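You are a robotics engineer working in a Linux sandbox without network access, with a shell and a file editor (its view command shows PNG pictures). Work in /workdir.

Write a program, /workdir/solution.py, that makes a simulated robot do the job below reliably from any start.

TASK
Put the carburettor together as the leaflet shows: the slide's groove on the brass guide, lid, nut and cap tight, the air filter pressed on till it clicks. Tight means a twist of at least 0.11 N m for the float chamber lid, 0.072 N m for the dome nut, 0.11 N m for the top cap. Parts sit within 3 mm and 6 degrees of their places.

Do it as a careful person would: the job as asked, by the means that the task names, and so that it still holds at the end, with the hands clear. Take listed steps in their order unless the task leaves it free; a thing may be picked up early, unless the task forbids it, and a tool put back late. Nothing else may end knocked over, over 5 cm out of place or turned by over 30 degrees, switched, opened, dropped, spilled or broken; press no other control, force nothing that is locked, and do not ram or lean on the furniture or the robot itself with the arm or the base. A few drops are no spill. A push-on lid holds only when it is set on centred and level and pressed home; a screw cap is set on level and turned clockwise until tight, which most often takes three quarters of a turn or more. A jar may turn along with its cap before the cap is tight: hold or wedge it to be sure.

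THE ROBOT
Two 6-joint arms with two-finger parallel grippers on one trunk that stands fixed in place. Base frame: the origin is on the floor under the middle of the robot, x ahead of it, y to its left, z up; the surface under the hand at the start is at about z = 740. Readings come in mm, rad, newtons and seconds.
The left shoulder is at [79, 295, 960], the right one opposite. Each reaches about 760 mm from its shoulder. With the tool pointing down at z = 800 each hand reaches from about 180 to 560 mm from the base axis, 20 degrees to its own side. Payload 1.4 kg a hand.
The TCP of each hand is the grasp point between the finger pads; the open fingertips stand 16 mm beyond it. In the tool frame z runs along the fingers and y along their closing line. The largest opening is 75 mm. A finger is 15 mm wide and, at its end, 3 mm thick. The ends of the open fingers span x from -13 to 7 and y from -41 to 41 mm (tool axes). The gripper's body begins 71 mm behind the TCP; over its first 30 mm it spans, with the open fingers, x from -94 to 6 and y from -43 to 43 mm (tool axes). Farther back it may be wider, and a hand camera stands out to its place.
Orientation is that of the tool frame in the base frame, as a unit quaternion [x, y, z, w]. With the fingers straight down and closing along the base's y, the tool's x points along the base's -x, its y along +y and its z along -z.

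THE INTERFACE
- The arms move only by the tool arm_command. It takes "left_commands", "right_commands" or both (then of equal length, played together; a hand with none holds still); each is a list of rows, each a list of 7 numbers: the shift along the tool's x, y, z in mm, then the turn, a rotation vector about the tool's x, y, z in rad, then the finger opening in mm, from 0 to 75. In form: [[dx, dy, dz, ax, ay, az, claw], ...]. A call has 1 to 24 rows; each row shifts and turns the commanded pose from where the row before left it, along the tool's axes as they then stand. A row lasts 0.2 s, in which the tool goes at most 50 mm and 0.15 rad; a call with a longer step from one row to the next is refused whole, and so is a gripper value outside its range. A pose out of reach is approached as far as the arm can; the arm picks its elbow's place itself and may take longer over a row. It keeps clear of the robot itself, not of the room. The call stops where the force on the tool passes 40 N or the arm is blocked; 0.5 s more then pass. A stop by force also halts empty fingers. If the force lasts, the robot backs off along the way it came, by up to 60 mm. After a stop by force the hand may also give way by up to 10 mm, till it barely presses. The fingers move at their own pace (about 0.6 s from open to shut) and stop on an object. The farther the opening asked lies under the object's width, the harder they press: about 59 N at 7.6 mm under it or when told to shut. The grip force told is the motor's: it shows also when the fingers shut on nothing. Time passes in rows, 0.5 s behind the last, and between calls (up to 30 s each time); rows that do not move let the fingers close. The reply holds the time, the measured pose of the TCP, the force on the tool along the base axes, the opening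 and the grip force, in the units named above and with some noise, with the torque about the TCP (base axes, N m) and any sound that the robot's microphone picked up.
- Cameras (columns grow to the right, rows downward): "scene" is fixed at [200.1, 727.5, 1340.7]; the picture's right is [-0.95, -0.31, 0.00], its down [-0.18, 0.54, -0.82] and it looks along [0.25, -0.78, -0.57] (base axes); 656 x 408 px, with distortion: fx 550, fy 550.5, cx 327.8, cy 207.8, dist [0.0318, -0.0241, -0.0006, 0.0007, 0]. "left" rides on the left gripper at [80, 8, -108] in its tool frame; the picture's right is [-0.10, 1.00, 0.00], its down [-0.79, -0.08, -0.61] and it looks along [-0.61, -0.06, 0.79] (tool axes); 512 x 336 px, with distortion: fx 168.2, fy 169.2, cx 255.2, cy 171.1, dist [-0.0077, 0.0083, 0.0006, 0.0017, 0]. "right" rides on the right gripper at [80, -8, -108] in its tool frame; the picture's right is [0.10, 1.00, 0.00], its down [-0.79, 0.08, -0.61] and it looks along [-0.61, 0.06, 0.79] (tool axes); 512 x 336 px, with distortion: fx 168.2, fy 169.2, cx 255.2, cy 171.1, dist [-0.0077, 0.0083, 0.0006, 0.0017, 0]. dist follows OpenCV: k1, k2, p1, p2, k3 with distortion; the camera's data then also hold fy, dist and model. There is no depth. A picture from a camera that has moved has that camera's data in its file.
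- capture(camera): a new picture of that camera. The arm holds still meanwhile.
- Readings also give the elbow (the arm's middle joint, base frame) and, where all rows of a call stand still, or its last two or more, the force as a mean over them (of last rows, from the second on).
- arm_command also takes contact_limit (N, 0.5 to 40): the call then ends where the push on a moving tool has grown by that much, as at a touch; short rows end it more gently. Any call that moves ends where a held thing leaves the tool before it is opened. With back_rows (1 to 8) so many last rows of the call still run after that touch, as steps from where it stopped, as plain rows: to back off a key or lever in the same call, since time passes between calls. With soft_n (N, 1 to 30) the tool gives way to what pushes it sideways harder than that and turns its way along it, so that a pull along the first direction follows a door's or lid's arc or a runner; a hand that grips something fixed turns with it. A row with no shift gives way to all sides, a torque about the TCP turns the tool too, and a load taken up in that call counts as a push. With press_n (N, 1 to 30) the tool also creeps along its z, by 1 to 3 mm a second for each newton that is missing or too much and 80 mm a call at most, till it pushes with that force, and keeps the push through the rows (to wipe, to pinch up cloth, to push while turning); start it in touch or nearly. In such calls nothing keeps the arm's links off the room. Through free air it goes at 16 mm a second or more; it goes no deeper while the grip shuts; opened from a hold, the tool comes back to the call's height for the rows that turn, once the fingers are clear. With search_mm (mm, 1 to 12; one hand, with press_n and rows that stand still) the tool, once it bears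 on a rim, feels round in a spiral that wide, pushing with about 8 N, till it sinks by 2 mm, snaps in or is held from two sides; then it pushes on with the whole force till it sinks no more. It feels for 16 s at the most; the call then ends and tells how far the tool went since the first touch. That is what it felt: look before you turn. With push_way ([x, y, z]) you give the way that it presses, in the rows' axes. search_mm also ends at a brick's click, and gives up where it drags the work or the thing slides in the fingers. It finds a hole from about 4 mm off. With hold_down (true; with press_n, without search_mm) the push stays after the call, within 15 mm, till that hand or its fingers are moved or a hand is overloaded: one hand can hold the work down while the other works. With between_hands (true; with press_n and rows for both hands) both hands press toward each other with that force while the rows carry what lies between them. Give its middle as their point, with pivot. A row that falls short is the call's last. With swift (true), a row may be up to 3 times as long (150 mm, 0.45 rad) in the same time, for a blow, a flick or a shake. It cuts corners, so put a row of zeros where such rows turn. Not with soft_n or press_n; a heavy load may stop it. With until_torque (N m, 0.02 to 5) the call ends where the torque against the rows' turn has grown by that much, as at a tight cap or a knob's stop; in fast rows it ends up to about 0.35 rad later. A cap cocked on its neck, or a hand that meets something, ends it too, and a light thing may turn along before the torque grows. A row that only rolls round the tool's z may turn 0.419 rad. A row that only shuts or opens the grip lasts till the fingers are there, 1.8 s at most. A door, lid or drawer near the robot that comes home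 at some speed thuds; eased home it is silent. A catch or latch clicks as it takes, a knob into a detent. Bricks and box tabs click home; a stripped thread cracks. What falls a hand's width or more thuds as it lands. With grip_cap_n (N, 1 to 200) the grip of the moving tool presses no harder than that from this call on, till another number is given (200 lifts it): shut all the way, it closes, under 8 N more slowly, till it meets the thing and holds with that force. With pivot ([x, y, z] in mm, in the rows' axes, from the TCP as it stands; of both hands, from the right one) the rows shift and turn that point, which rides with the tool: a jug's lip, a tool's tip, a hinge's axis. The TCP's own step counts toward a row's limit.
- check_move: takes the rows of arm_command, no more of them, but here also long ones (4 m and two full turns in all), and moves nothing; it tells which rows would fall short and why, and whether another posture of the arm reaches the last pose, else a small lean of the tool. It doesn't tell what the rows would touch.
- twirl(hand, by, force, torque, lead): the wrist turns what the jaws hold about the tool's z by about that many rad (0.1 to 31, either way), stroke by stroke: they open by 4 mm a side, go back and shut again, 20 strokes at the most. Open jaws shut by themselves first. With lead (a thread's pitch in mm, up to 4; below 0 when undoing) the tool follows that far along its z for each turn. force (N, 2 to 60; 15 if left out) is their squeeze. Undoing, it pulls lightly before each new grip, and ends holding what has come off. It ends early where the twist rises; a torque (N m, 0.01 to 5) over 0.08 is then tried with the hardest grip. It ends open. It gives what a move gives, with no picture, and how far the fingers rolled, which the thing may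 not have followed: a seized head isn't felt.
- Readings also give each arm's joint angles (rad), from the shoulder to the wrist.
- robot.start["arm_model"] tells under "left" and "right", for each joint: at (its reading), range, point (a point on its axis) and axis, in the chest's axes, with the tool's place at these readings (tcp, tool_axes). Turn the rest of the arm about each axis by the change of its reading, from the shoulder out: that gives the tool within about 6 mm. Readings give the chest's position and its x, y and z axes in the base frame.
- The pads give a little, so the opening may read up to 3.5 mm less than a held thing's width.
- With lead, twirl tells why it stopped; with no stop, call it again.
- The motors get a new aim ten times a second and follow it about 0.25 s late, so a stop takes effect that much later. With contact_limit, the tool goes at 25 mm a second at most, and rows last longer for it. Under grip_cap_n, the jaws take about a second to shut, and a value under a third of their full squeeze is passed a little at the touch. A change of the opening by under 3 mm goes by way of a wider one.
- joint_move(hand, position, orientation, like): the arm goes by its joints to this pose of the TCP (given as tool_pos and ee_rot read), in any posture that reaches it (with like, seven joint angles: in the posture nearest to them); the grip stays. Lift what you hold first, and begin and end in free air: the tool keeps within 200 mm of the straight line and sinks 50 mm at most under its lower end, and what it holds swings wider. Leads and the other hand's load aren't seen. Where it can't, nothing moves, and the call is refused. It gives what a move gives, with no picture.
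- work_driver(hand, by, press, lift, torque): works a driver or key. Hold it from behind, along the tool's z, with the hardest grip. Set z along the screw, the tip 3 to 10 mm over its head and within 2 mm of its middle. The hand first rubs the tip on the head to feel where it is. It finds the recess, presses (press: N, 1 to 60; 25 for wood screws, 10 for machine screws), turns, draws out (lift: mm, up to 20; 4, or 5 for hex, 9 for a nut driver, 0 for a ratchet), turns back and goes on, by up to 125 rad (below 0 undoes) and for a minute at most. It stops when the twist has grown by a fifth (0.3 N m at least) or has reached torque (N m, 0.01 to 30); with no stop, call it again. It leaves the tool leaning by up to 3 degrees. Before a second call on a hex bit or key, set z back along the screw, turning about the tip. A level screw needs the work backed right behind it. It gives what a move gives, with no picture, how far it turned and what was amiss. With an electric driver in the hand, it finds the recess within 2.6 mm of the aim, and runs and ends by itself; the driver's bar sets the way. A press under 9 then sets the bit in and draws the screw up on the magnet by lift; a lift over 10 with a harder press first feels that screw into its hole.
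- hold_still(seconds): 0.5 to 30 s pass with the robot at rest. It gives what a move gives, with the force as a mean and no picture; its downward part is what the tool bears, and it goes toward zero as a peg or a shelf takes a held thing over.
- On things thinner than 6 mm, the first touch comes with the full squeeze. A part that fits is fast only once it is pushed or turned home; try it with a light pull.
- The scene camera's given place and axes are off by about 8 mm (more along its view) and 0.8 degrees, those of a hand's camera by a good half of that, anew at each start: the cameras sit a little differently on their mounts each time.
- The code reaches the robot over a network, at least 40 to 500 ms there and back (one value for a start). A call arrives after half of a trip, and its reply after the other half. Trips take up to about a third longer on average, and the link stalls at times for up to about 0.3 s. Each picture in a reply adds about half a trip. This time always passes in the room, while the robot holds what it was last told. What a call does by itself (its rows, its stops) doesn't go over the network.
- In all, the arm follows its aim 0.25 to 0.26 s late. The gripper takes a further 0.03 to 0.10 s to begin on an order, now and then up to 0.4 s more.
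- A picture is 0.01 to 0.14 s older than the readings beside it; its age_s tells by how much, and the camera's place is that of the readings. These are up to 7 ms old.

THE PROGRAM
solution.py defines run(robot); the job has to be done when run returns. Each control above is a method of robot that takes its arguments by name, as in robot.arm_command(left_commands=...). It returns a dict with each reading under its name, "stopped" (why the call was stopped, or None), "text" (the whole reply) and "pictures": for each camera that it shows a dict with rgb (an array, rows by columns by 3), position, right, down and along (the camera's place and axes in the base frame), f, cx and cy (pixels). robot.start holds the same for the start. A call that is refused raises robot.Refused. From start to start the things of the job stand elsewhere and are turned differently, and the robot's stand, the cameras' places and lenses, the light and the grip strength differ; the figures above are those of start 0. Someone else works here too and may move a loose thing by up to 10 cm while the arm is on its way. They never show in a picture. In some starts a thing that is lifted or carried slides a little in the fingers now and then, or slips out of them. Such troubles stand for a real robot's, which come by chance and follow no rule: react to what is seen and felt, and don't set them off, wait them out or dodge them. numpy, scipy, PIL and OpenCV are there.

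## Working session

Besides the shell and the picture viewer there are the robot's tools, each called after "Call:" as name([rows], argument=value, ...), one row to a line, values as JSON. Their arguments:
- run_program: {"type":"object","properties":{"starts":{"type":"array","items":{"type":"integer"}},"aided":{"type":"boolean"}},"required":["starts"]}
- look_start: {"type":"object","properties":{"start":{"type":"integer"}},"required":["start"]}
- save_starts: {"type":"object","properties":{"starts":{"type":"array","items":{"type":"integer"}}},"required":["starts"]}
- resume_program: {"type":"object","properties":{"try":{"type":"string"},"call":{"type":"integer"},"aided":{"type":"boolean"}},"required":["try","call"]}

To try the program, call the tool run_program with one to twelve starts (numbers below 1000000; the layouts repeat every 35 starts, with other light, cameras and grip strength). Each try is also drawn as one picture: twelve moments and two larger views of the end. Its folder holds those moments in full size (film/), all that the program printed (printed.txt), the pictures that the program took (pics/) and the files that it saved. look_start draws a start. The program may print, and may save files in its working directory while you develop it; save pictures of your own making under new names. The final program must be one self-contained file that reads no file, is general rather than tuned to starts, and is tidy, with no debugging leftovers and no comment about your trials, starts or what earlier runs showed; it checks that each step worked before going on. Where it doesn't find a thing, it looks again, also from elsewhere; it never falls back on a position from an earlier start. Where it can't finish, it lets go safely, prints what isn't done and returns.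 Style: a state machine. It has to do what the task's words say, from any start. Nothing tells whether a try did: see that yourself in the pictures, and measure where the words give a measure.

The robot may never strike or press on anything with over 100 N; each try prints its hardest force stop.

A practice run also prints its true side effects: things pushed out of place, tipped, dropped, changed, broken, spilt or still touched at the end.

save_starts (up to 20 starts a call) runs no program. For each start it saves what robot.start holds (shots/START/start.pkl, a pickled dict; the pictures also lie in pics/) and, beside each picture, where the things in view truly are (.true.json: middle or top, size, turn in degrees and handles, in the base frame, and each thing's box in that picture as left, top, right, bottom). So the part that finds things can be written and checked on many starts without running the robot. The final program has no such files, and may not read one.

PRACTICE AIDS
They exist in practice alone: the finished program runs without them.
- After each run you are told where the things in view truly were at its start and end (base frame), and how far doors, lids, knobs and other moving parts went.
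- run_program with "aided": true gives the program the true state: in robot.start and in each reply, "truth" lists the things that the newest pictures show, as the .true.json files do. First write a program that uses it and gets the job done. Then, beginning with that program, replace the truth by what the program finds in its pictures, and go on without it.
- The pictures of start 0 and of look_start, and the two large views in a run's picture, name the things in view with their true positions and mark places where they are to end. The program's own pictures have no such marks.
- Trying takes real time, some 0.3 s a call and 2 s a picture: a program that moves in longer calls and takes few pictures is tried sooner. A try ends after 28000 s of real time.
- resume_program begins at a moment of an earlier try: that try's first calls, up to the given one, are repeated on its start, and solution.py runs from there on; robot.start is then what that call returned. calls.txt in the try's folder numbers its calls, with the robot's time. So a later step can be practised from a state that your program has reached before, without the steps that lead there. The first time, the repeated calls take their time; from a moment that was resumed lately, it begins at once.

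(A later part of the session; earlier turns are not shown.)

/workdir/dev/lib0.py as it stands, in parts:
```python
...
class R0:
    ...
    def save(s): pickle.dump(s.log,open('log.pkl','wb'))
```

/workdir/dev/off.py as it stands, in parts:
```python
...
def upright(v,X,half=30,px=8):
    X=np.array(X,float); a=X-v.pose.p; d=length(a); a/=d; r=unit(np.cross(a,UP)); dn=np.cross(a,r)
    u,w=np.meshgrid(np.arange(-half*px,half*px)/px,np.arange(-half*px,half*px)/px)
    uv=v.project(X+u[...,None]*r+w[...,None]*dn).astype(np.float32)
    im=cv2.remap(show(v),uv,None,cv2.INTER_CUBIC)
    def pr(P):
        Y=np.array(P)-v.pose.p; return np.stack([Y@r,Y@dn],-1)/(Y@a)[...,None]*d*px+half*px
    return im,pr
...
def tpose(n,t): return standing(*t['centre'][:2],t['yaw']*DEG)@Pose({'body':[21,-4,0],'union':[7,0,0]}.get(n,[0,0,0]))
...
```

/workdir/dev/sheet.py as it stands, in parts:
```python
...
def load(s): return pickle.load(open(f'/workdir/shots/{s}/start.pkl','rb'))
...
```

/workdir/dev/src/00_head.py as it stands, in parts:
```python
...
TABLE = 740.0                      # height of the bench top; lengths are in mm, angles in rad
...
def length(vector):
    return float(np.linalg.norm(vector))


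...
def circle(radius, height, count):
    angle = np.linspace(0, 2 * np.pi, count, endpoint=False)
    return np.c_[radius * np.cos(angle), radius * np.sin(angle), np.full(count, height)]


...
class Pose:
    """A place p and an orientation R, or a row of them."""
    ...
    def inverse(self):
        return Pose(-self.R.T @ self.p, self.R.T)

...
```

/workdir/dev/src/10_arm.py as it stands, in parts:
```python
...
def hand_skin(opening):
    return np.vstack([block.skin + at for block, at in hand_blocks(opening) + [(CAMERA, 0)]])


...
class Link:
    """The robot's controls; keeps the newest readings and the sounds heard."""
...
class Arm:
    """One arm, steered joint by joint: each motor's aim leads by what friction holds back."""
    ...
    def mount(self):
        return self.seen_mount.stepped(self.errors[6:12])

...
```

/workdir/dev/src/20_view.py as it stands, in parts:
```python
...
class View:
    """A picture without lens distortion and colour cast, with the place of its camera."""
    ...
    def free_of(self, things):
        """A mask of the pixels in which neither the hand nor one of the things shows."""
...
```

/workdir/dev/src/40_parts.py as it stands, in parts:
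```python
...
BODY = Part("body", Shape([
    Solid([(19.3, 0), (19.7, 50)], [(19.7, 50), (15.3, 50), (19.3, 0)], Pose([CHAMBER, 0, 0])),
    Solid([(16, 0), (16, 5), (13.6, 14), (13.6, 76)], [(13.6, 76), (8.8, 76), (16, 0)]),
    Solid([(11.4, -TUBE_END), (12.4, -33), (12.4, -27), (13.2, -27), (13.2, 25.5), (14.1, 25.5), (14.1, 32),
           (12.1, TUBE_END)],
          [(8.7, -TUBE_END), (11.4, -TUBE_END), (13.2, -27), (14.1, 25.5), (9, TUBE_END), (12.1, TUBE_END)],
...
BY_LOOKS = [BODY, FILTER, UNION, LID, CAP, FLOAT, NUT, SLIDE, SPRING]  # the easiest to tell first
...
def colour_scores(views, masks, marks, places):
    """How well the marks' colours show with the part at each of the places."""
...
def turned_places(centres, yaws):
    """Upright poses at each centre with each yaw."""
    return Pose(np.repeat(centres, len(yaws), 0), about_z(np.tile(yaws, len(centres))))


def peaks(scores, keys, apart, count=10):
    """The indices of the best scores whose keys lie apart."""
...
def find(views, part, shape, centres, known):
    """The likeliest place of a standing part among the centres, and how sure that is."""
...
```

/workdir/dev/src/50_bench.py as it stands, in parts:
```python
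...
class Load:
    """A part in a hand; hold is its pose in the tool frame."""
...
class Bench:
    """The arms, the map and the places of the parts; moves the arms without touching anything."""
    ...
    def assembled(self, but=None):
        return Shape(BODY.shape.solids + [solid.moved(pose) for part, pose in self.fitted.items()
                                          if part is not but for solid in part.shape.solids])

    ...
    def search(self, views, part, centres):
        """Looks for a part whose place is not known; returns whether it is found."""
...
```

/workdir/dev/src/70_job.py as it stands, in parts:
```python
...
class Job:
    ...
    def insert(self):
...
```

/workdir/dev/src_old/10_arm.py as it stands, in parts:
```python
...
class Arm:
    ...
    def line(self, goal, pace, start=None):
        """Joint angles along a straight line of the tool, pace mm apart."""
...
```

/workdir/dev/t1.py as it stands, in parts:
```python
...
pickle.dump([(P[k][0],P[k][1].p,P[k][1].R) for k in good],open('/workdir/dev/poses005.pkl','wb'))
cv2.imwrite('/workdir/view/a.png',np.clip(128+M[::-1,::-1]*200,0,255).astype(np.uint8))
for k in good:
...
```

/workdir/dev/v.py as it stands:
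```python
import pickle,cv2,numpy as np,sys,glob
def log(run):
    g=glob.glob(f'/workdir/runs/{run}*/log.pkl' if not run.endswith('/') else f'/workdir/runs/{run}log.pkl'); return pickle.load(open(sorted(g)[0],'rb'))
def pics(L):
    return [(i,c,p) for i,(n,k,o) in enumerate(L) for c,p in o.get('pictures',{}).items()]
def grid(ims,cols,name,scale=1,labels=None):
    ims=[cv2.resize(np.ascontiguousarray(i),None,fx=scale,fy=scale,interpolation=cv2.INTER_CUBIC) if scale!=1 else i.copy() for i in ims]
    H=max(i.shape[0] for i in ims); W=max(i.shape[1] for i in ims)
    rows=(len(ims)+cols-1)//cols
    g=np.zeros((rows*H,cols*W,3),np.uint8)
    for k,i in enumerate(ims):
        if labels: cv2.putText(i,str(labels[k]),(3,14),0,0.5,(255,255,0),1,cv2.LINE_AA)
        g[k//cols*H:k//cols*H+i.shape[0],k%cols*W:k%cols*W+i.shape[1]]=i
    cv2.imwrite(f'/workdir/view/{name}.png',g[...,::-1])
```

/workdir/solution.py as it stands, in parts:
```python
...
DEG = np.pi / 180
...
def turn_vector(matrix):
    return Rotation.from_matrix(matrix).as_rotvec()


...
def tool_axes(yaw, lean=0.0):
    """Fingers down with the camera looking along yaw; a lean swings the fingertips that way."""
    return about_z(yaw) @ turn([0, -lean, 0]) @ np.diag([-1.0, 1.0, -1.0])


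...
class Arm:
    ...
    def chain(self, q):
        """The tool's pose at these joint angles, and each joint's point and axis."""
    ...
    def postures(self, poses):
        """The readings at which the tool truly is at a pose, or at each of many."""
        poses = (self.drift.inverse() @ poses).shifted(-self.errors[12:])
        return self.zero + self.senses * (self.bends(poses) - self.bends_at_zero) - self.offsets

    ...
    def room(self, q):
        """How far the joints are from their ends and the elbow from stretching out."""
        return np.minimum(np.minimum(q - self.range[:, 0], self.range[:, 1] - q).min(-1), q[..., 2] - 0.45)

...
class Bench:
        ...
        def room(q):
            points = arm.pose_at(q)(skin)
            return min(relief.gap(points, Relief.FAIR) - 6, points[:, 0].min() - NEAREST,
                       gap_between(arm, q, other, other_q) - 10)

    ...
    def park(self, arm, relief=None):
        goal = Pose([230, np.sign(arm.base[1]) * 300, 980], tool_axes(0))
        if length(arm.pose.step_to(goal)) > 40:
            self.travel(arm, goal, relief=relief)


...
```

```bash
cd /workdir/dev; python - <<'E'
s=open('off.py').read()
s+='''
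def records(run):
    f=open('/workdir/runs/%s/views.pkl'%run,'rb'); R=[]
    while True:
        try: R.append(pickle.load(f))
        except EOFError: return R
PART={p.name:p for p in BY_LOOKS}
class FakeArm:
    def __init__(s,r): s.side=r['side']; s.q=r['q']; s.opening=r['opening']; s.mount=Pose(*r['mount']); s.cast=r['cast']; s.pose=Pose(*r['pose'])@s.mount.inverse()
def view_of(run,r):
    f='/workdir/runs/%s/pics/%03d_%s'%(run,r['n'],r['side']); pic=json.load(open(f+'.json')); pic['rgb']=cv2.imread(f+'.png')[...,::-1]
    v=View(pic,FakeArm(r)); v.n=r['n']; return v
def bench_of(r,v=None):
    B=Bench.__new__(Bench); B.places={PART[n]:Pose(*p) for n,p in r['places'].items()}; B.fitted={PART[n]:Pose(*p) for n,p in r['fitted'].items()}
    B.assembly=B.assembled(); B.groove=np.zeros(180); B.load=Load(PART[r['load'][0]],v.arm,Pose(*r['load'][2])) if r['load'] and v and r['load'][1]==r['side'] else None
    return B
def snap(*a): pass
def versus(*a): return ''
def moves(run):
    last={}
    for r in records(run):
        for n,t in r['truth'].items():
            c=np.array(t['centre'][:2]+[t['foot_top_z'][0]])
            if n in last and n not in r['fitted'] and not(r['load'] and r['load'][0]==n) and last[n][3]!=n and (length(c-last[n][0])>4 or abs(t['tilt']-last[n][2])>5) and not (n=='body' and r['state']=='SCREW'):
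                print('  ',run,n,'calls',last[n][1],r['n'],r['state'],r['step'],last[n][0],'->',c,'tilt',t['tilt'])
            last[n]=(c,r['n'],t['tilt'],r['load'] and r['load'][0])
'''
open('off.py','w').write(s)
E
python - <<'E'
import sys; sys.path.insert(0,'/workdir/dev')
from off import *
for s in (0,5,12,27): moves('032_start%d'%s)
E
ls /workdir/runs/032_start0/pics | head -5; cd /workdir/runs; grep -h 'grip miss' 032_*/log.txt | sed 's/.*\[//; s/\]//' | python -c "
import sys,numpy as np; a=np.loadtxt(sys.stdin); print(len(a),a.mean(0),a.std(0),np.percentile(abs(a),[90,100],axis=0))"
```

```text
   032_start0 body calls 287 295 SURVEY nut [422. 151. 740.] -> [411. 156. 740.] tilt 0
   032_start5 leaflet calls 13 8 SURVEY float [742. -88. 740.] -> [774. 405. 740.] tilt 0
   032_start5 leaflet calls 8 30 SURVEY float [774. 405. 740.] -> [742. -88. 740.] tilt 0
   032_start5 float calls 30 38 FETCH float [ 570. -165.  740.] -> [554. -87. 740.] tilt 0
   032_start5 leaflet calls 283 295 SURVEY nut [742. -88. 740.] -> [774. 405. 740.] tilt 0
   032_start5 leaflet calls 297 299 SURVEY nut [774. 405. 740.] -> [742. -88. 740.] tilt 0
   032_start5 leaflet calls 299 302 SURVEY nut [742. -88. 740.] -> [774. 405. 740.] tilt 0
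   032_start5 leaflet calls 302 305 SURVEY nut [774. 405. 740.] -> [742. -88. 740.] tilt 0
   032_start5 leaflet calls 333 336 SURVEY nut [742. -88. 740.] -> [774. 405. 740.] tilt 0
   032_start5 leaflet calls 336 338 SURVEY nut [774. 405. 740.] -> [742. -88. 740.] tilt 0
   032_start5 leaflet calls 373 375 SURVEY nut [742. -88. 740.] -> [774. 405. 740.] tilt 0
   032_start5 leaflet calls 375 377 SURVEY nut [774. 405. 740.] -> [742. -88. 740.] tilt 0
   032_start5 leaflet calls 451 454 SURVEY nut [742. -88. 740.] -> [774. 405. 740.] tilt 0
   032_start5 leaflet calls 454 456 SURVEY nut [774. 405. 740.] -> [742. -88. 740.] tilt 0
   032_start5 leaflet calls 480 491 SURVEY nut [742. -88. 740.] -> [774. 405. 740.] tilt 0
   032_start5 leaflet calls 493 495 SURVEY nut [774. 405. 740.] -> [742. -88. 740.] tilt 0
   032_start5 leaflet calls 495 498 SURVEY nut [742. -88. 740.] -> [774. 405. 740.] tilt 0
   032_start5 leaflet calls 498 501 SURVEY nut [774. 405. 740.] -> [742. -88. 740.] tilt 0
   032_start5 leaflet calls 529 531 SURVEY nut [742. -88. 740.] -> [774. 405. 740.] tilt 0
   032_start5 leaflet calls 531 533 SURVEY nut [774. 405. 740.] -> [742. -88. 740.] tilt 0
   032_start5 leaflet calls 567 570 SURVEY nut [742. -88. 740.] -> [774. 405. 740.] tilt 0
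   032_start5 leaflet calls 570 572 SURVEY nut [774. 405. 740.] -> [742. -88. 740.] tilt 0
   032_start5 leaflet calls 607 609 SURVEY nut [742. -88. 740.] -> [774. 405. 740.] tilt 0
   032_start5 leaflet calls 609 612 SURVEY nut [774. 405. 740.] -> [742. -88. 740.] tilt 0
   032_start5 leaflet calls 673 675 SURVEY nut [742. -88. 740.] -> [774. 405. 740.] tilt 0
   032_start5 leaflet calls 675 677 SURVEY nut [774. 405. 740.] -> [742. -88. 740.] tilt 0
   032_start5 leaflet calls 700 711 SURVEY nut [742. -88. 740.] -> [774. 405. 740.] tilt 0
   032_start5 leaflet calls 714 716 SURVEY nut [774. 405. 740.] -> [742. -88. 740.] tilt 0
   032_start5 leaflet calls 716 719 SURVEY nut [742. -88. 740.] -> [774. 405. 740.] tilt 0
   032_start5 leaflet calls 719 722 SURVEY nut [774. 405. 740.] -> [742. -88. 740.] tilt 0
   032_start5 leaflet calls 751 753 SURVEY nut [742. -88. 740.] -> [774. 405. 740.] tilt 0
   032_start5 leaflet calls 753 756 SURVEY nut [774. 405. 740.] -> [742. -88. 740.] tilt 0
   032_start5 leaflet calls 831 834 SURVEY nut [742. -88. 740.] -> [774. 405. 740.] tilt 0
   032_start5 leaflet calls 834 836 SURVEY nut [774. 405. 740.] -> [742. -88. 740.] tilt 0
   032_start5 leaflet calls 885 887 SURVEY nut [742. -88. 740.] -> [774. 405. 740.] tilt 0
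   032_start5 leaflet calls 887 889 SURVEY nut [774. 405. 740.] -> [742. -88. 740.] tilt 0
   032_start12 leaflet calls 13 39 FETCH float [756.  67. 740.] -> [773. 555. 740.] tilt 0
   032_start12 leaflet calls 48 51 CARRY float [773. 555. 740.] -> [756.  67. 740.] tilt 0
   032_start27 leaflet calls 33 8 SURVEY float [681.   2. 740.] -> [724. 455. 740.] tilt 0
   032_start27 leaflet calls 8 13 SURVEY float [724. 455. 740.] -> [681.   2. 740.] tilt 0
   032_start27 leaflet calls 275 277 SURVEY union [681.   2. 740.] -> [724. 455. 740.] tilt 0
   032_start27 leaflet calls 279 281 SURVEY union [724. 455. 740.] -> [681.   2. 740.] tilt 0
   032_start27 leaflet calls 281 284 SURVEY union [681.   2. 740.] -> [724. 455. 740.] tilt 0
   032_start27 leaflet calls 284 287 SURVEY union [724. 455. 740.] -> [681.   2. 740.] tilt 0
   032_start27 leaflet calls 324 327 SURVEY union [681.   2. 740.] -> [724. 455. 740.] tilt 0
   032_start27 leaflet calls 327 329 SURVEY union [724. 455. 740.] -> [681.   2. 740.] tilt 0
   032_start27 leaflet calls 373 375 SURVEY union [681.   2. 740.] -> [724. 455. 740.] tilt 0
   032_start27 leaflet calls 375 377 SURVEY union [724. 455. 740.] -> [681.   2. 740.] tilt 0
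   032_start27 leaflet calls 470 473 SURVEY union [681.   2. 740.] -> [724. 455. 740.] tilt 0
   032_start27 leaflet calls 473 475 SURVEY union [724. 455. 740.] -> [681.   2. 740.] tilt 0
   032_start27 leaflet calls 517 519 SURVEY union [681.   2. 740.] -> [724. 455. 740.] tilt 0
   032_start27 leaflet calls 521 523 SURVEY union [724. 455. 740.] -> [681.   2. 740.] tilt 0
   032_start27 leaflet calls 523 526 SURVEY union [681.   2. 740.] -> [724. 455. 740.] tilt 0
   032_start27 leaflet calls 526 529 SURVEY union [724. 455. 740.] -> [681.   2. 740.] tilt 0
   032_start27 leaflet calls 566 568 SURVEY union [681.   2. 740.] -> [724. 455. 740.] tilt 0
   032_start27 leaflet calls 568 570 SURVEY union [724. 455. 740.] -> [681.   2. 740.] tilt 0
   032_start27 leaflet calls 613 616 SURVEY union [681.   2. 740.] -> [724. 455. 740.] tilt 0
   032_start27 leaflet calls 616 618 SURVEY union [724. 455. 740.] -> [681.   2. 740.] tilt 0
   032_start27 leaflet calls 662 664 SURVEY union [681.   2. 740.] -> [724. 455. 740.] tilt 0
   032_start27 leaflet calls 664 667 SURVEY union [724. 455. 740.] -> [681.   2. 740.] tilt 0
   032_start27 leaflet calls 711 713 SURVEY union [681.   2. 740.] -> [724. 455. 740.] tilt 0
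   032_start27 leaflet calls 713 715 SURVEY union [724. 455. 740.] -> [681.   2. 740.] tilt 0
   032_start27 leaflet calls 747 749 SURVEY union [681.   2. 740.] -> [724. 455. 740.] tilt 0
   032_start27 leaflet calls 752 754 SURVEY union [724. 455. 740.] -> [681.   2. 740.] tilt 0
   032_start27 leaflet calls 754 757 SURVEY union [681.   2. 740.] -> [724. 455. 740.] tilt 0
   032_start27 leaflet calls 757 760 SURVEY union [724. 455. 740.] -> [681.   2. 740.] tilt 0
   032_start27 leaflet calls 798 800 SURVEY union [681.   2. 740.] -> [724. 455. 740.] tilt 0
   032_start27 leaflet calls 800 803 SURVEY union [724. 455. 740.] -> [681.   2. 740.] tilt 0
   032_start27 leaflet calls 894 897 SURVEY union [681.   2. 740.] -> [724. 455. 740.] tilt 0
   032_start27 leaflet calls 897 899 SURVEY union [724. 455. 740.] -> [681.   2. 740.] tilt 0
   032_start27 leaflet calls 943 945 SURVEY union [681.   2. 740.] -> [724. 455. 740.] tilt 0
   032_start27 leaflet calls 945 948 SURVEY union [724. 455. 740.] -> [681.   2. 740.] tilt 0
000_left.json
000_left.png
000_right.json
000_right.png
000_scene.json
111 [ 0.18018018 -0.15045045  0.29189189] [0.72891624 0.50383643 1.09553847] [[1.  0.8 1.5]
 [3.8 1.6 4. ]]
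```

```bash
cd /workdir/dev; sed -i "s/            c=np.array(t\['centre'\]\[:2\]/            if n not in PART: continue\n&/" off.py
cat > e20.py <<'E'
import pickle
def run(robot):
    B=Bench(robot); rng=np.random.default_rng(1); out=[]; B.park(B.arms[0]); a=B.arms[1]; here=a.chain(a.aim)[0]
    print({k:v for k,v in robot.start.items() if k not in('pictures','text','truth') and not k.startswith('left')})
    while len(out)<500:
        y,z,yaw,lean=rng.uniform(-300,200),rng.uniform(755,900),rng.uniform(-170,170),rng.choice([0,0,0,20,35,50,-40])
        P=[Pose([x,y,z],tool_axes(yaw*DEG,lean*DEG)) for x in range(370,140,-10)]
        ok=[a.room(a.postures(p))>0.03 for p in P]
        if not all(ok[:6]): continue
        P=P[:(ok+[False]).index(False)]
        rows=[]; last=here
        for p in P:
            s=last.inverse()@p; rows.append([*s.p.tolist(),*turn_vector(s.R).tolist(),75.0]); last=p
        try: r=robot.check_move(right_commands=rows)
        except robot.Refused as e: r={'text':'REFUSED '+str(e)}
        out.append((y,z,yaw,lean,len(P),r['text']))
    pickle.dump((out,{k:v for k,v in robot.start.items()}),open('out.pkl','wb'))
E
cat src/[0-6]*.py e20.py | grep -v '#dev' > ../solution.py; python -m py_compile ../solution.py; rm -rf ../__pycache__
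```

```text
(no output)
```

Call:
run_program(starts=[27])

```text
start 27: the program ran to its end; ended at 74 s after 501 calls; force stops 0; side effects: none; picture: runs/033_start27/film.png
truly, at the start (base frame, mm): carburettor body middle [345.0, -40.0, 778.0], turned -151.0 degrees; brass float middle [439.0, 78.0, 758.0], turned 49.0 degrees; fuel union middle [236.0, -62.0, 745.0], turned 167.0 degrees; throttle slide middle [334.0, 142.0, 757.0], turned -144.0 degrees; slide spring middle [513.0, -123.0, 755.0], turned -13.0 degrees; float chamber lid middle [247.0, 148.0, 757.0], turned 39.0 degrees; dome nut middle [433.0, -155.0, 748.0], turned -51.0 degrees; top cap middle [451.0, -3.0, 754.0], turned -168.0 degrees; air filter middle [195.0, -120.0, 754.0], turned 3.0 degrees; wheel hub middle [475.0, 455.0, 768.0], turned -90.0 degrees; sprocket middle [475.0, 290.0, 761.0], turned -70.0 degrees
truly, at the end (base frame, mm): carburettor body middle [345.0, -40.0, 778.0], turned -151.0 degrees; brass float middle [439.0, 78.0, 758.0], turned 49.0 degrees; fuel union middle [236.0, -62.0, 745.0], turned 167.0 degrees; throttle slide middle [334.0, 142.0, 757.0], turned -144.0 degrees; slide spring middle [513.0, -123.0, 755.0], turned -13.0 degrees; float chamber lid middle [247.0, 148.0, 757.0], turned 39.0 degrees; dome nut middle [433.0, -155.0, 748.0], turned -51.0 degrees; top cap middle [451.0, -3.0, 754.0], turned -168.0 degrees; air filter middle [195.0, -120.0, 754.0], turned 3.0 degrees; sprocket middle [475.0, 290.0, 761.0], turned -70.0 degrees; wheel hub middle [475.0, 455.0, 768.0], turned -90.0 degrees
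{'stopped': None, 'time': 0.0, 'right_tool_pos': [325.2, -223.1, 1004.4], 'right_ee_rot': [-0.004, 1.0, 0.01, 0.003], 'right_ft_force': [0.0, 0.1, -1.0], 'right_ft_torque': [0.04, 0.01, -0.03], 'right_opening': 74.9, 'right_grasp_force': 0.1, 'right_joint angles': [0.236, 0.171, 0.0, 1.543, 1.417, 1.552, 0.227], 'right_elbow': [123.0, -284.8, 1220.1], 'chest position': [-0.1, 0.0, 960.1], 'chest axes': [[1.0, 0.0, 0.0], [0.0, 1.0, 0.0], [0.0, 0.0, 1.0]], 'arm_model': {'left': {'at': [-0.35936, 0.12776, 0.0, 1.59837, 1.44164, 1.56765, -0.34435], 'range': [[-2.58309, 3.01942], [-1.53589, 2.05949], [0.0, 0.0], [0.03491, 3.05433], [-1.53589, 1.53589], [0.03491, 3.10669], [-2.05949, 2.05949]], 'point': [[60.0, 300.0, -40.9], [78.7, 307.0, 0.0], [78.7, 307.0, 0.0], [110.2, 318.8, 261.8], [345.5, 407.2, 283.2], [380.7, 420.4, 208.2], [342.9, 406.1, 174.0]], 'axis': [[0.0, 0.0, -1.0], [-0.3516, 0.9361, 0.0], [0.0, 0.0, 0.0], [-0.3516, 0.9361, 0.0], [-0.3516, 0.9361, 0.0], [0.9358, 0.3515, -0.0262], [0.0234, 0.0122, 0.9997]], 'slides': [False, False, False, False, False, False, False], 'tcp': [295.8, 403.9, 44.0], 'tool_axes': [[-0.9996, -0.0149, 0.0235], [-0.0152, 0.9998, -0.0118], [-0.0234, -0.0122, -0.9997]]}, 'right': {'at': [0.23475, 0.17034, 0.0, 1.54217, 1.41686, 1.55142, 0.22689], 'range': [[-2.58309, 3.01942], [-1.53589, 2.05949], [0.0, 0.0], [0.03491, 3.05433], [-1.53589, 1.53589], [0.03491, 3.10669], [-2.05949, 2.05949]], 'point': [[60.0, -300.0, -40.9], [79.4, -295.3, 0.0], [79.4, -295.3, 0.0], [123.0, -284.9, 260.2], [367.1, -226.5, 285.0], [406.4, -217.2, 211.5], [368.2, -225.6, 175.7]], 'axis': [[0.0, 0.0, 1.0], [-0.2326, 0.9726, 0.0], [0.0, 0.0, 0.0], [-0.2326, 0.9726, 0.0], [-0.2326, 0.9726, 0.0], [-0.9725, -0.2326, -0.0122], [0.0074, 0.0218, -0.9997]], 'slides':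 [False, False, False, False, False, False, False], 'tcp': [325.2, -223.1, 44.4], 'tool_axes': [[-0.9999, -0.0079, -0.0076], [-0.008, 0.9997, 0.0217], [0.0074, 0.0218, -0.9997]]}}}
```

```bash
cd /workdir/dev; python - <<'E'
import pickle,re,collections
out,st=pickle.load(open('/workdir/runs/033_start27/out.pkl','rb'))
c=collections.Counter(re.sub(r'[-\d.]+','#',t)[:90] for *_,t in out); print(c.most_common(8))
for o in out[:3]: print(o[:5],o[5][:500])
E
```

```text
[('every row is in reach', 86), ("right hand would fall short: row #, #, #, #, #, # (row #: the arm would meet the robot's b", 69), ("right hand would fall short: row #, #, #, #, # (row #: the arm would meet the robot's body", 58), ("right hand would fall short: row #, #, #, #, #, #, # (row #: the arm would meet the robot'", 54), ('right hand would fall short: row #, #, #, #, #, #, #, # (row #: the arm would meet the rob', 44), ("right hand would fall short: row #, #, #, # (row #: the arm would meet the robot's body; s", 30), ('right hand would fall short: row #, #, #, #, #, #, #, #, # (row #: the arm would meet the ', 28), ("right hand would fall short: row #, #, # (row #: the arm would meet the robot's body; shor", 23)]
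(-144.08427399475727, 816.3823351010235, 111.41888189895019, np.int64(-40), 23) right hand would fall short: row 12, 13, 14, 15, 16, 17, 18, 19, 20, 21, 22, 23 (row 12: the arm would meet the robot's body; short by 4.0 mm and 0.0 rad; no clear posture reaches the last pose from here)
(-30.928343390360908, 802.8110988923684, 98.06575916565748, np.int64(50), 23) right hand would fall short: row 17, 18, 19, 20, 21, 22, 23 (row 17: the arm would meet the robot's body; short by 13.0 mm and 0.0 rad; no clear posture reaches the last pose from here)
(-198.27237966192519, 793.0354343640681, 85.12398869421787, np.int64(0), 23) right hand would fall short: row 16, 17, 18, 19, 20, 21, 22, 23 (row 16: the arm would meet the robot's body; short by 9.0 mm and 0.0 rad; no clear posture reaches the last pose from here)
```

```bash
cd /workdir/dev; cat > t21.py <<'E'
from off import *
import re
out,st=pickle.load(open('/workdir/runs/033_start27/out.pkl','rb'))
class R: start=st
a=Arm(Link(R),'right'); D=[]
for y,z,yaw,lean,n,t in out:
    m=re.search(r"\(row (\d+): the arm would meet the robot's body; short by ([\d.]+)",t)
    if m:
        k=int(m[1]); x=370-10*(k-1)+min(float(m[2]),10)
        if k>1: D.append((x,y,z,yaw,lean,1))
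        else: D.append((x,y,z,yaw,lean,2))
    elif t.startswith('every'): D.append((370-10*(n-1),y,z,yaw,lean,0))
    else: print(t[:140])
D=np.array(D); np.save('body.npy',D); print(np.bincount(D[:,5].astype(int)))
H=D[D[:,5]==1]; P=Pose(H[:,:3],np.array([tool_axes(d[3]*DEG,d[4]*DEG) for d in H]))
mx=P(hand_skin(75))[...,0].min(1)
for lo in range(-300,200,50):
    s=(H[:,1]>=lo)&(H[:,1]<lo+50); print(lo,s.sum(),'minx of hand',np.percentile(mx[s],[0,10,50,90,100]).round())
import matplotlib; matplotlib.use('Agg'); import matplotlib.pyplot as plt
f,ax=plt.subplots(1,3,figsize=(15,5))
ax[0].scatter(H[:,1],mx,c=H[:,2],s=12); ax[1].scatter(H[:,3],mx,c=H[:,4],s=12); ax[2].scatter(H[:,3],H[:,0],c=H[:,4],s=12); plt.tight_layout(); plt.savefig('/workdir/view/a.png',dpi=70)
E
python t21.py 2>&1 | tail -22
```

```text
right hand would fall short: row 1, 2, 3, 4, 5, 6, 7, 8, 9, 10, 11, 12, 13, 14, 15, 16, 17, 18, 19, 20, 21, 22, 23 (row 1: the arm would mee
right hand would fall short: row 1, 2, 3, 4, 5, 6, 7, 8, 9, 10, 11, 12, 13, 14, 15, 16, 17, 18, 19, 20, 21, 22, 23 (row 1: the arm would mee
right hand would fall short: row 12, 13, 14, 15, 16, 17, 18, 19, 20, 21, 22, 23 (row 12: the arm would meet the other arm; short by 10.0 mm 
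right hand would fall short: row 3, 4, 5, 6, 7, 8, 9, 10, 11, 12, 13, 14, 15, 16, 17, 18, 19, 20, 21, 22, 23 (row 3: the arm would meet the 
right hand would fall short: row 1, 2, 3, 4, 5, 6, 7, 8, 9, 10, 11, 12, 13, 14, 15, 16, 17, 18, 19, 20, 21, 22, 23 (row 1: the arm would mee
right hand would fall short: row 5, 6, 7, 8, 9, 10, 11, 12, 13, 14, 15, 16, 17, 18, 19, 20, 21, 22, 23 (row 5: the arm would meet the other 
[ 86 408]
-300 59 minx of hand [ 42.  84. 135. 165. 174.]
-250 61 minx of hand [ 54.  73. 125. 163. 169.]
-200 42 minx of hand [ 36.  72. 133. 164. 174.]
-150 54 minx of hand [ 17.  67. 133. 161. 176.]
-100 50 minx of hand [-26.  56. 125. 165. 174.]
-50 42 minx of hand [ 19.  78. 134. 158. 172.]
0 41 minx of hand [ 31.  63. 130. 167. 176.]
50 28 minx of hand [ 41.  72. 136. 173. 176.]
100 23 minx of hand [ 20.  83. 143. 164. 171.]
150 8 minx of hand [118. 120. 135. 153. 159.]
Traceback (most recent call last):
  File "/workdir/dev/t21.py", line 19, in <module>
    import matplotlib; matplotlib.use('Agg'); import matplotlib.pyplot as plt
    ^^^^^^^^^^^^^^^^^
ModuleNotFoundError: No module named 'matplotlib'
```

```bash
cd /workdir/dev; cat > t22.py <<'E'
from off import *
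D=np.load('body.npy'); H=D[D[:,5]==1]
im=np.full((520,1400,3),255,np.uint8); cols={0:(0,0,0),20:(255,0,0),35:(0,160,0),50:(0,0,255),-40:(255,0,255)}
for x,y,z,yaw,lean,_ in H:
    cv2.circle(im,(int(350+yaw*2),int(500-(x-130)*2.5)),3,cols[lean],-1); cv2.circle(im,(int(750+(z-750)*4),int(500-(x-130)*2.5)),3,cols[lean],-1)
for x in range(150,320,25): cv2.putText(im,str(x),(0,int(500-(x-130)*2.5)),0,.4,(0,0,0)); cv2.line(im,(30,int(500-(x-130)*2.5)),(1400,int(500-(x-130)*2.5)),(200,200,200))
cv2.imwrite('/workdir/view/a.png',im[...,::-1])
E
python t22.py
```

```text
(no output)
```

View /workdir/view/a.png

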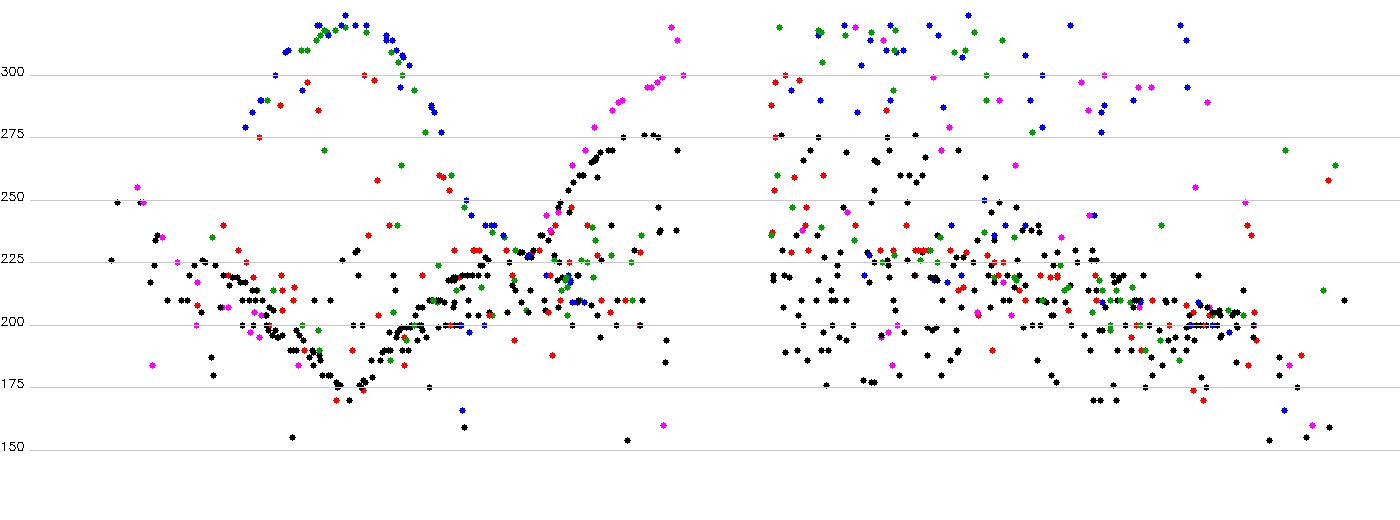

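```bash
cd /workdir/dev; cat > t22.py <<'E'
from off import *
D=np.load('body.npy'); P=Pose(D[:,:3],np.array([tool_axes(d[3]*DEG,d[4]*DEG) for d in D])); S=P(hand_skin(75)); hit=D[:,5]==1
for top in (850,860,865,870,875,880,890,900):
    mx=np.where(S[...,2]<top,S[...,0],400).min(1); print(top,'hit',np.percentile(mx[hit],[0,5,25,50,75,95,99,100]).round(),'free',np.percentile(mx[~hit],[0,5,25]).round())
E
python t22.py; python - <<'E'
import cv2; im=cv2.imread('/workdir/start0/pics/000_scene.png'); cv2.imwrite('/workdir/view/a.png',cv2.resize(im,None,fx=1.5,fy=1.5))
E
```

```text
850 hit [121. 140. 163. 166. 172. 400. 400. 400.] free [145. 191. 269.]
860 hit [ 82. 134. 159. 164. 166. 212. 400. 400.] free [118. 165. 241.]
865 hit [ 77. 126. 154. 162. 165. 203. 400. 400.] free [104. 115. 202.]
870 hit [ 59. 116. 147. 160. 164. 177. 400. 400.] free [104. 111. 146.]
875 hit [ 42.  97. 144. 159. 163. 174. 390. 400.] free [104. 110. 125.]
880 hit [ 39.  84. 143. 157. 163. 174. 223. 400.] free [ 98. 107. 113.]
890 hit [ 27.  76. 137. 152. 161. 174. 219. 249.] free [  4.  96. 109.]
900 hit [ 19.  72. 133. 147. 159. 174. 218. 245.] free [-11.  83. 107.]
```

View /workdir/view/a.png

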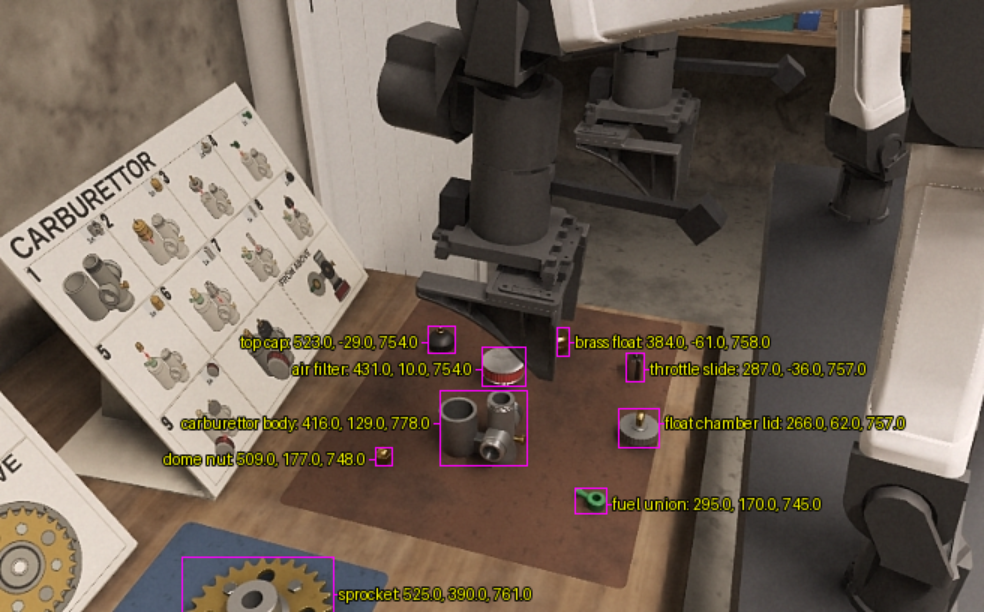

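```bash
cd /workdir/dev; cat > t22.py <<'E'
from off import *
D=np.load('body.npy'); P=Pose(D[:,:3],np.array([tool_axes(d[3]*DEG,d[4]*DEG) for d in D])); S=P(hand_skin(75)); hit=D[:,5]==1
def gap(S,fx,top):
    dx,dz=S[...,0]-fx,S[...,2]-top
    return np.where((dx>0)&(dz>0),np.hypot(dx,dz),np.maximum(dx,dz)).min(1)
for fx,top in ((150,840),(150,845),(150,850),(150,855),(155,850)):
    g=gap(S,fx,top); print(fx,top,'hit',np.percentile(g[hit],[0,5,25,50,75,95,99,100]).round(),'free',np.percentile(g[~hit],[0,5,25]).round())
g=gap(S,150,845)
for i in np.argsort(-g*hit)[:26]: print(D[i,:5].round(),g[i].round())
E
python t22.py
```

```text
150 840 hit [-29.  -7.  13.  17.  21.  32.  76. 104.] free [-5. 20. 29.]
150 845 hit [-29.  -8.  12.  16.  18.  28.  71. 103.] free [-5. 16. 24.]
150 850 hit [-29.  -8.  11.  14.  16.  26.  70. 101.] free [-5. 11. 19.]
150 855 hit [-29.  -9.   8.  13.  15.  24.  69.  99.] free [-5.  6. 14.]
155 850 hit [-34. -13.   7.  10.  12.  22.  66.  96.] free [-10.  10.  19.]
[ 258. -262.  895.   14.   20.] 103.0
[ 264. -215.  896.   26.   35.] 84.0
[ 236. -207.  875.    9.   20.] 78.0
[ 240. -204.  874.   20.   20.] 74.0
[ 270. -286.  884.  -13.   35.] 71.0
[ 230. -295.  836.    4.    0.] 70.0
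[ 229. -281.  827.    3.    0.] 70.0
[ 226. -282.  817.   -4.    0.] 64.0
[ 220. -270.  862.    4.    0.] 60.0
[ 210. -296.  899.  -10.    0.] 60.0
[ 220. -258.  848.   22.    0.] 48.0
[ 214. -157.  893.   53.   35.] 46.0
[ 214. -271.  873.   23.    0.] 44.0
[ 240. -207.  853.   24.   35.] 40.0
[ 210. -274.  815.  -18.    0.] 37.0
[ 159. -181.  895.   57.    0.] 34.0
[ 249. -174.  874. -103.  -40.] 31.0
[ 220. -241.  836.   36.   20.] 30.0
[270.  34. 802. 129.   0.] 29.0
[160. -65. 891. 157. -40.] 29.0
[ 155. -277.  889.  -29.    0.] 28.0
[ 289. -254.  864.  134.  -40.] 28.0
[ 259. -269.  809.  124.    0.] 27.0
[236.  97. 755. 146.  35.] 26.0
[ 269. -115.  774.  125.    0.] 26.0
[ 175. -271.  887.   40.    0.] 26.0
```

```bash
cd /workdir/dev; cat > t23.py <<'E'
import off
from off import *
run=sys.argv[1]; lo,hi=map(int,sys.argv[2:4]); R=[r for r in records(run) if lo<=r['n']<=hi]; V=[view_of(run,r) for r in R]; B=bench_of(R[0])
centres=np.array([(x,y,TABLE) for x in range(140,760,4) for y in range(-360,360,4)],float)
T=[r['truth']['body'] for r in R if 'body' in r['truth']][-1]; P=tpose('body',T); print(P.p,P.yaw/DEG)
masks=[v.free_of([]) for v in V]; places=turned_places(centres,[0.0]); sc=colour_scores(V,masks,BODY.marks[:1],places)
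for i in peaks(sc,centres,14,14): print(centres[i,:2],'%.2f'%sc[i],end='; ')
near=np.linalg.norm(centres-P.p,axis=1)<16; print('true',sc[near].max())
off.DEBUG=[]; print(find(V,BODY,B.assembly,centres,[])[1]); print([(p.p[:2].round(),round(p.yaw/DEG),round(s,2),round(u,2)) for _,p,s,u in off.DEBUG])
grid([upright(v,P.p+[0,0,50],70,2)[0] for v in V],6,'a')
E
python t23.py 032_start0 292 326; python t23.py 032_start5 288 324
```

```text
Traceback (most recent call last):
  File "/workdir/dev/t23.py", line 3, in <module>
    run=sys.argv[1]; lo,hi=map(int,sys.argv[2:4]); R=[r for r in records(run) if lo<=r['n']<=hi]; V=[view_of(run,r) for r in R]; B=bench_of(R[0])
                                                                                                     ~~~~~~~^^^^^^^
  File "/workdir/dev/off.py", line 64, in view_of
    f='/workdir/runs/%s/pics/%03d_%s'%(run,r['n'],r['side']); pic=json.load(open(f+'.json')); pic['rgb']=cv2.imread(f+'.png')[...,::-1]
                                                                            ~~~~^^^^^^^^^^^
FileNotFoundError: [Errno 2] No such file or directory: '/workdir/runs/032_start0/pics/295_left.json'
Traceback (most recent call last):
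  File "/workdir/dev/t23.py", line 3, in <module>
    run=sys.argv[1]; lo,hi=map(int,sys.argv[2:4]); R=[r for r in records(run) if lo<=r['n']<=hi]; V=[view_of(run,r) for r in R]; B=bench_of(R[0])
                                                                                                     ~~~~~~~^^^^^^^
  File "/workdir/dev/off.py", line 64, in view_of
    f='/workdir/runs/%s/pics/%03d_%s'%(run,r['n'],r['side']); pic=json.load(open(f+'.json')); pic['rgb']=cv2.imread(f+'.png')[...,::-1]
                                                                            ~~~~^^^^^^^^^^^
FileNotFoundError: [Errno 2] No such file or directory: '/workdir/runs/032_start5/pics/297_left.json'
```

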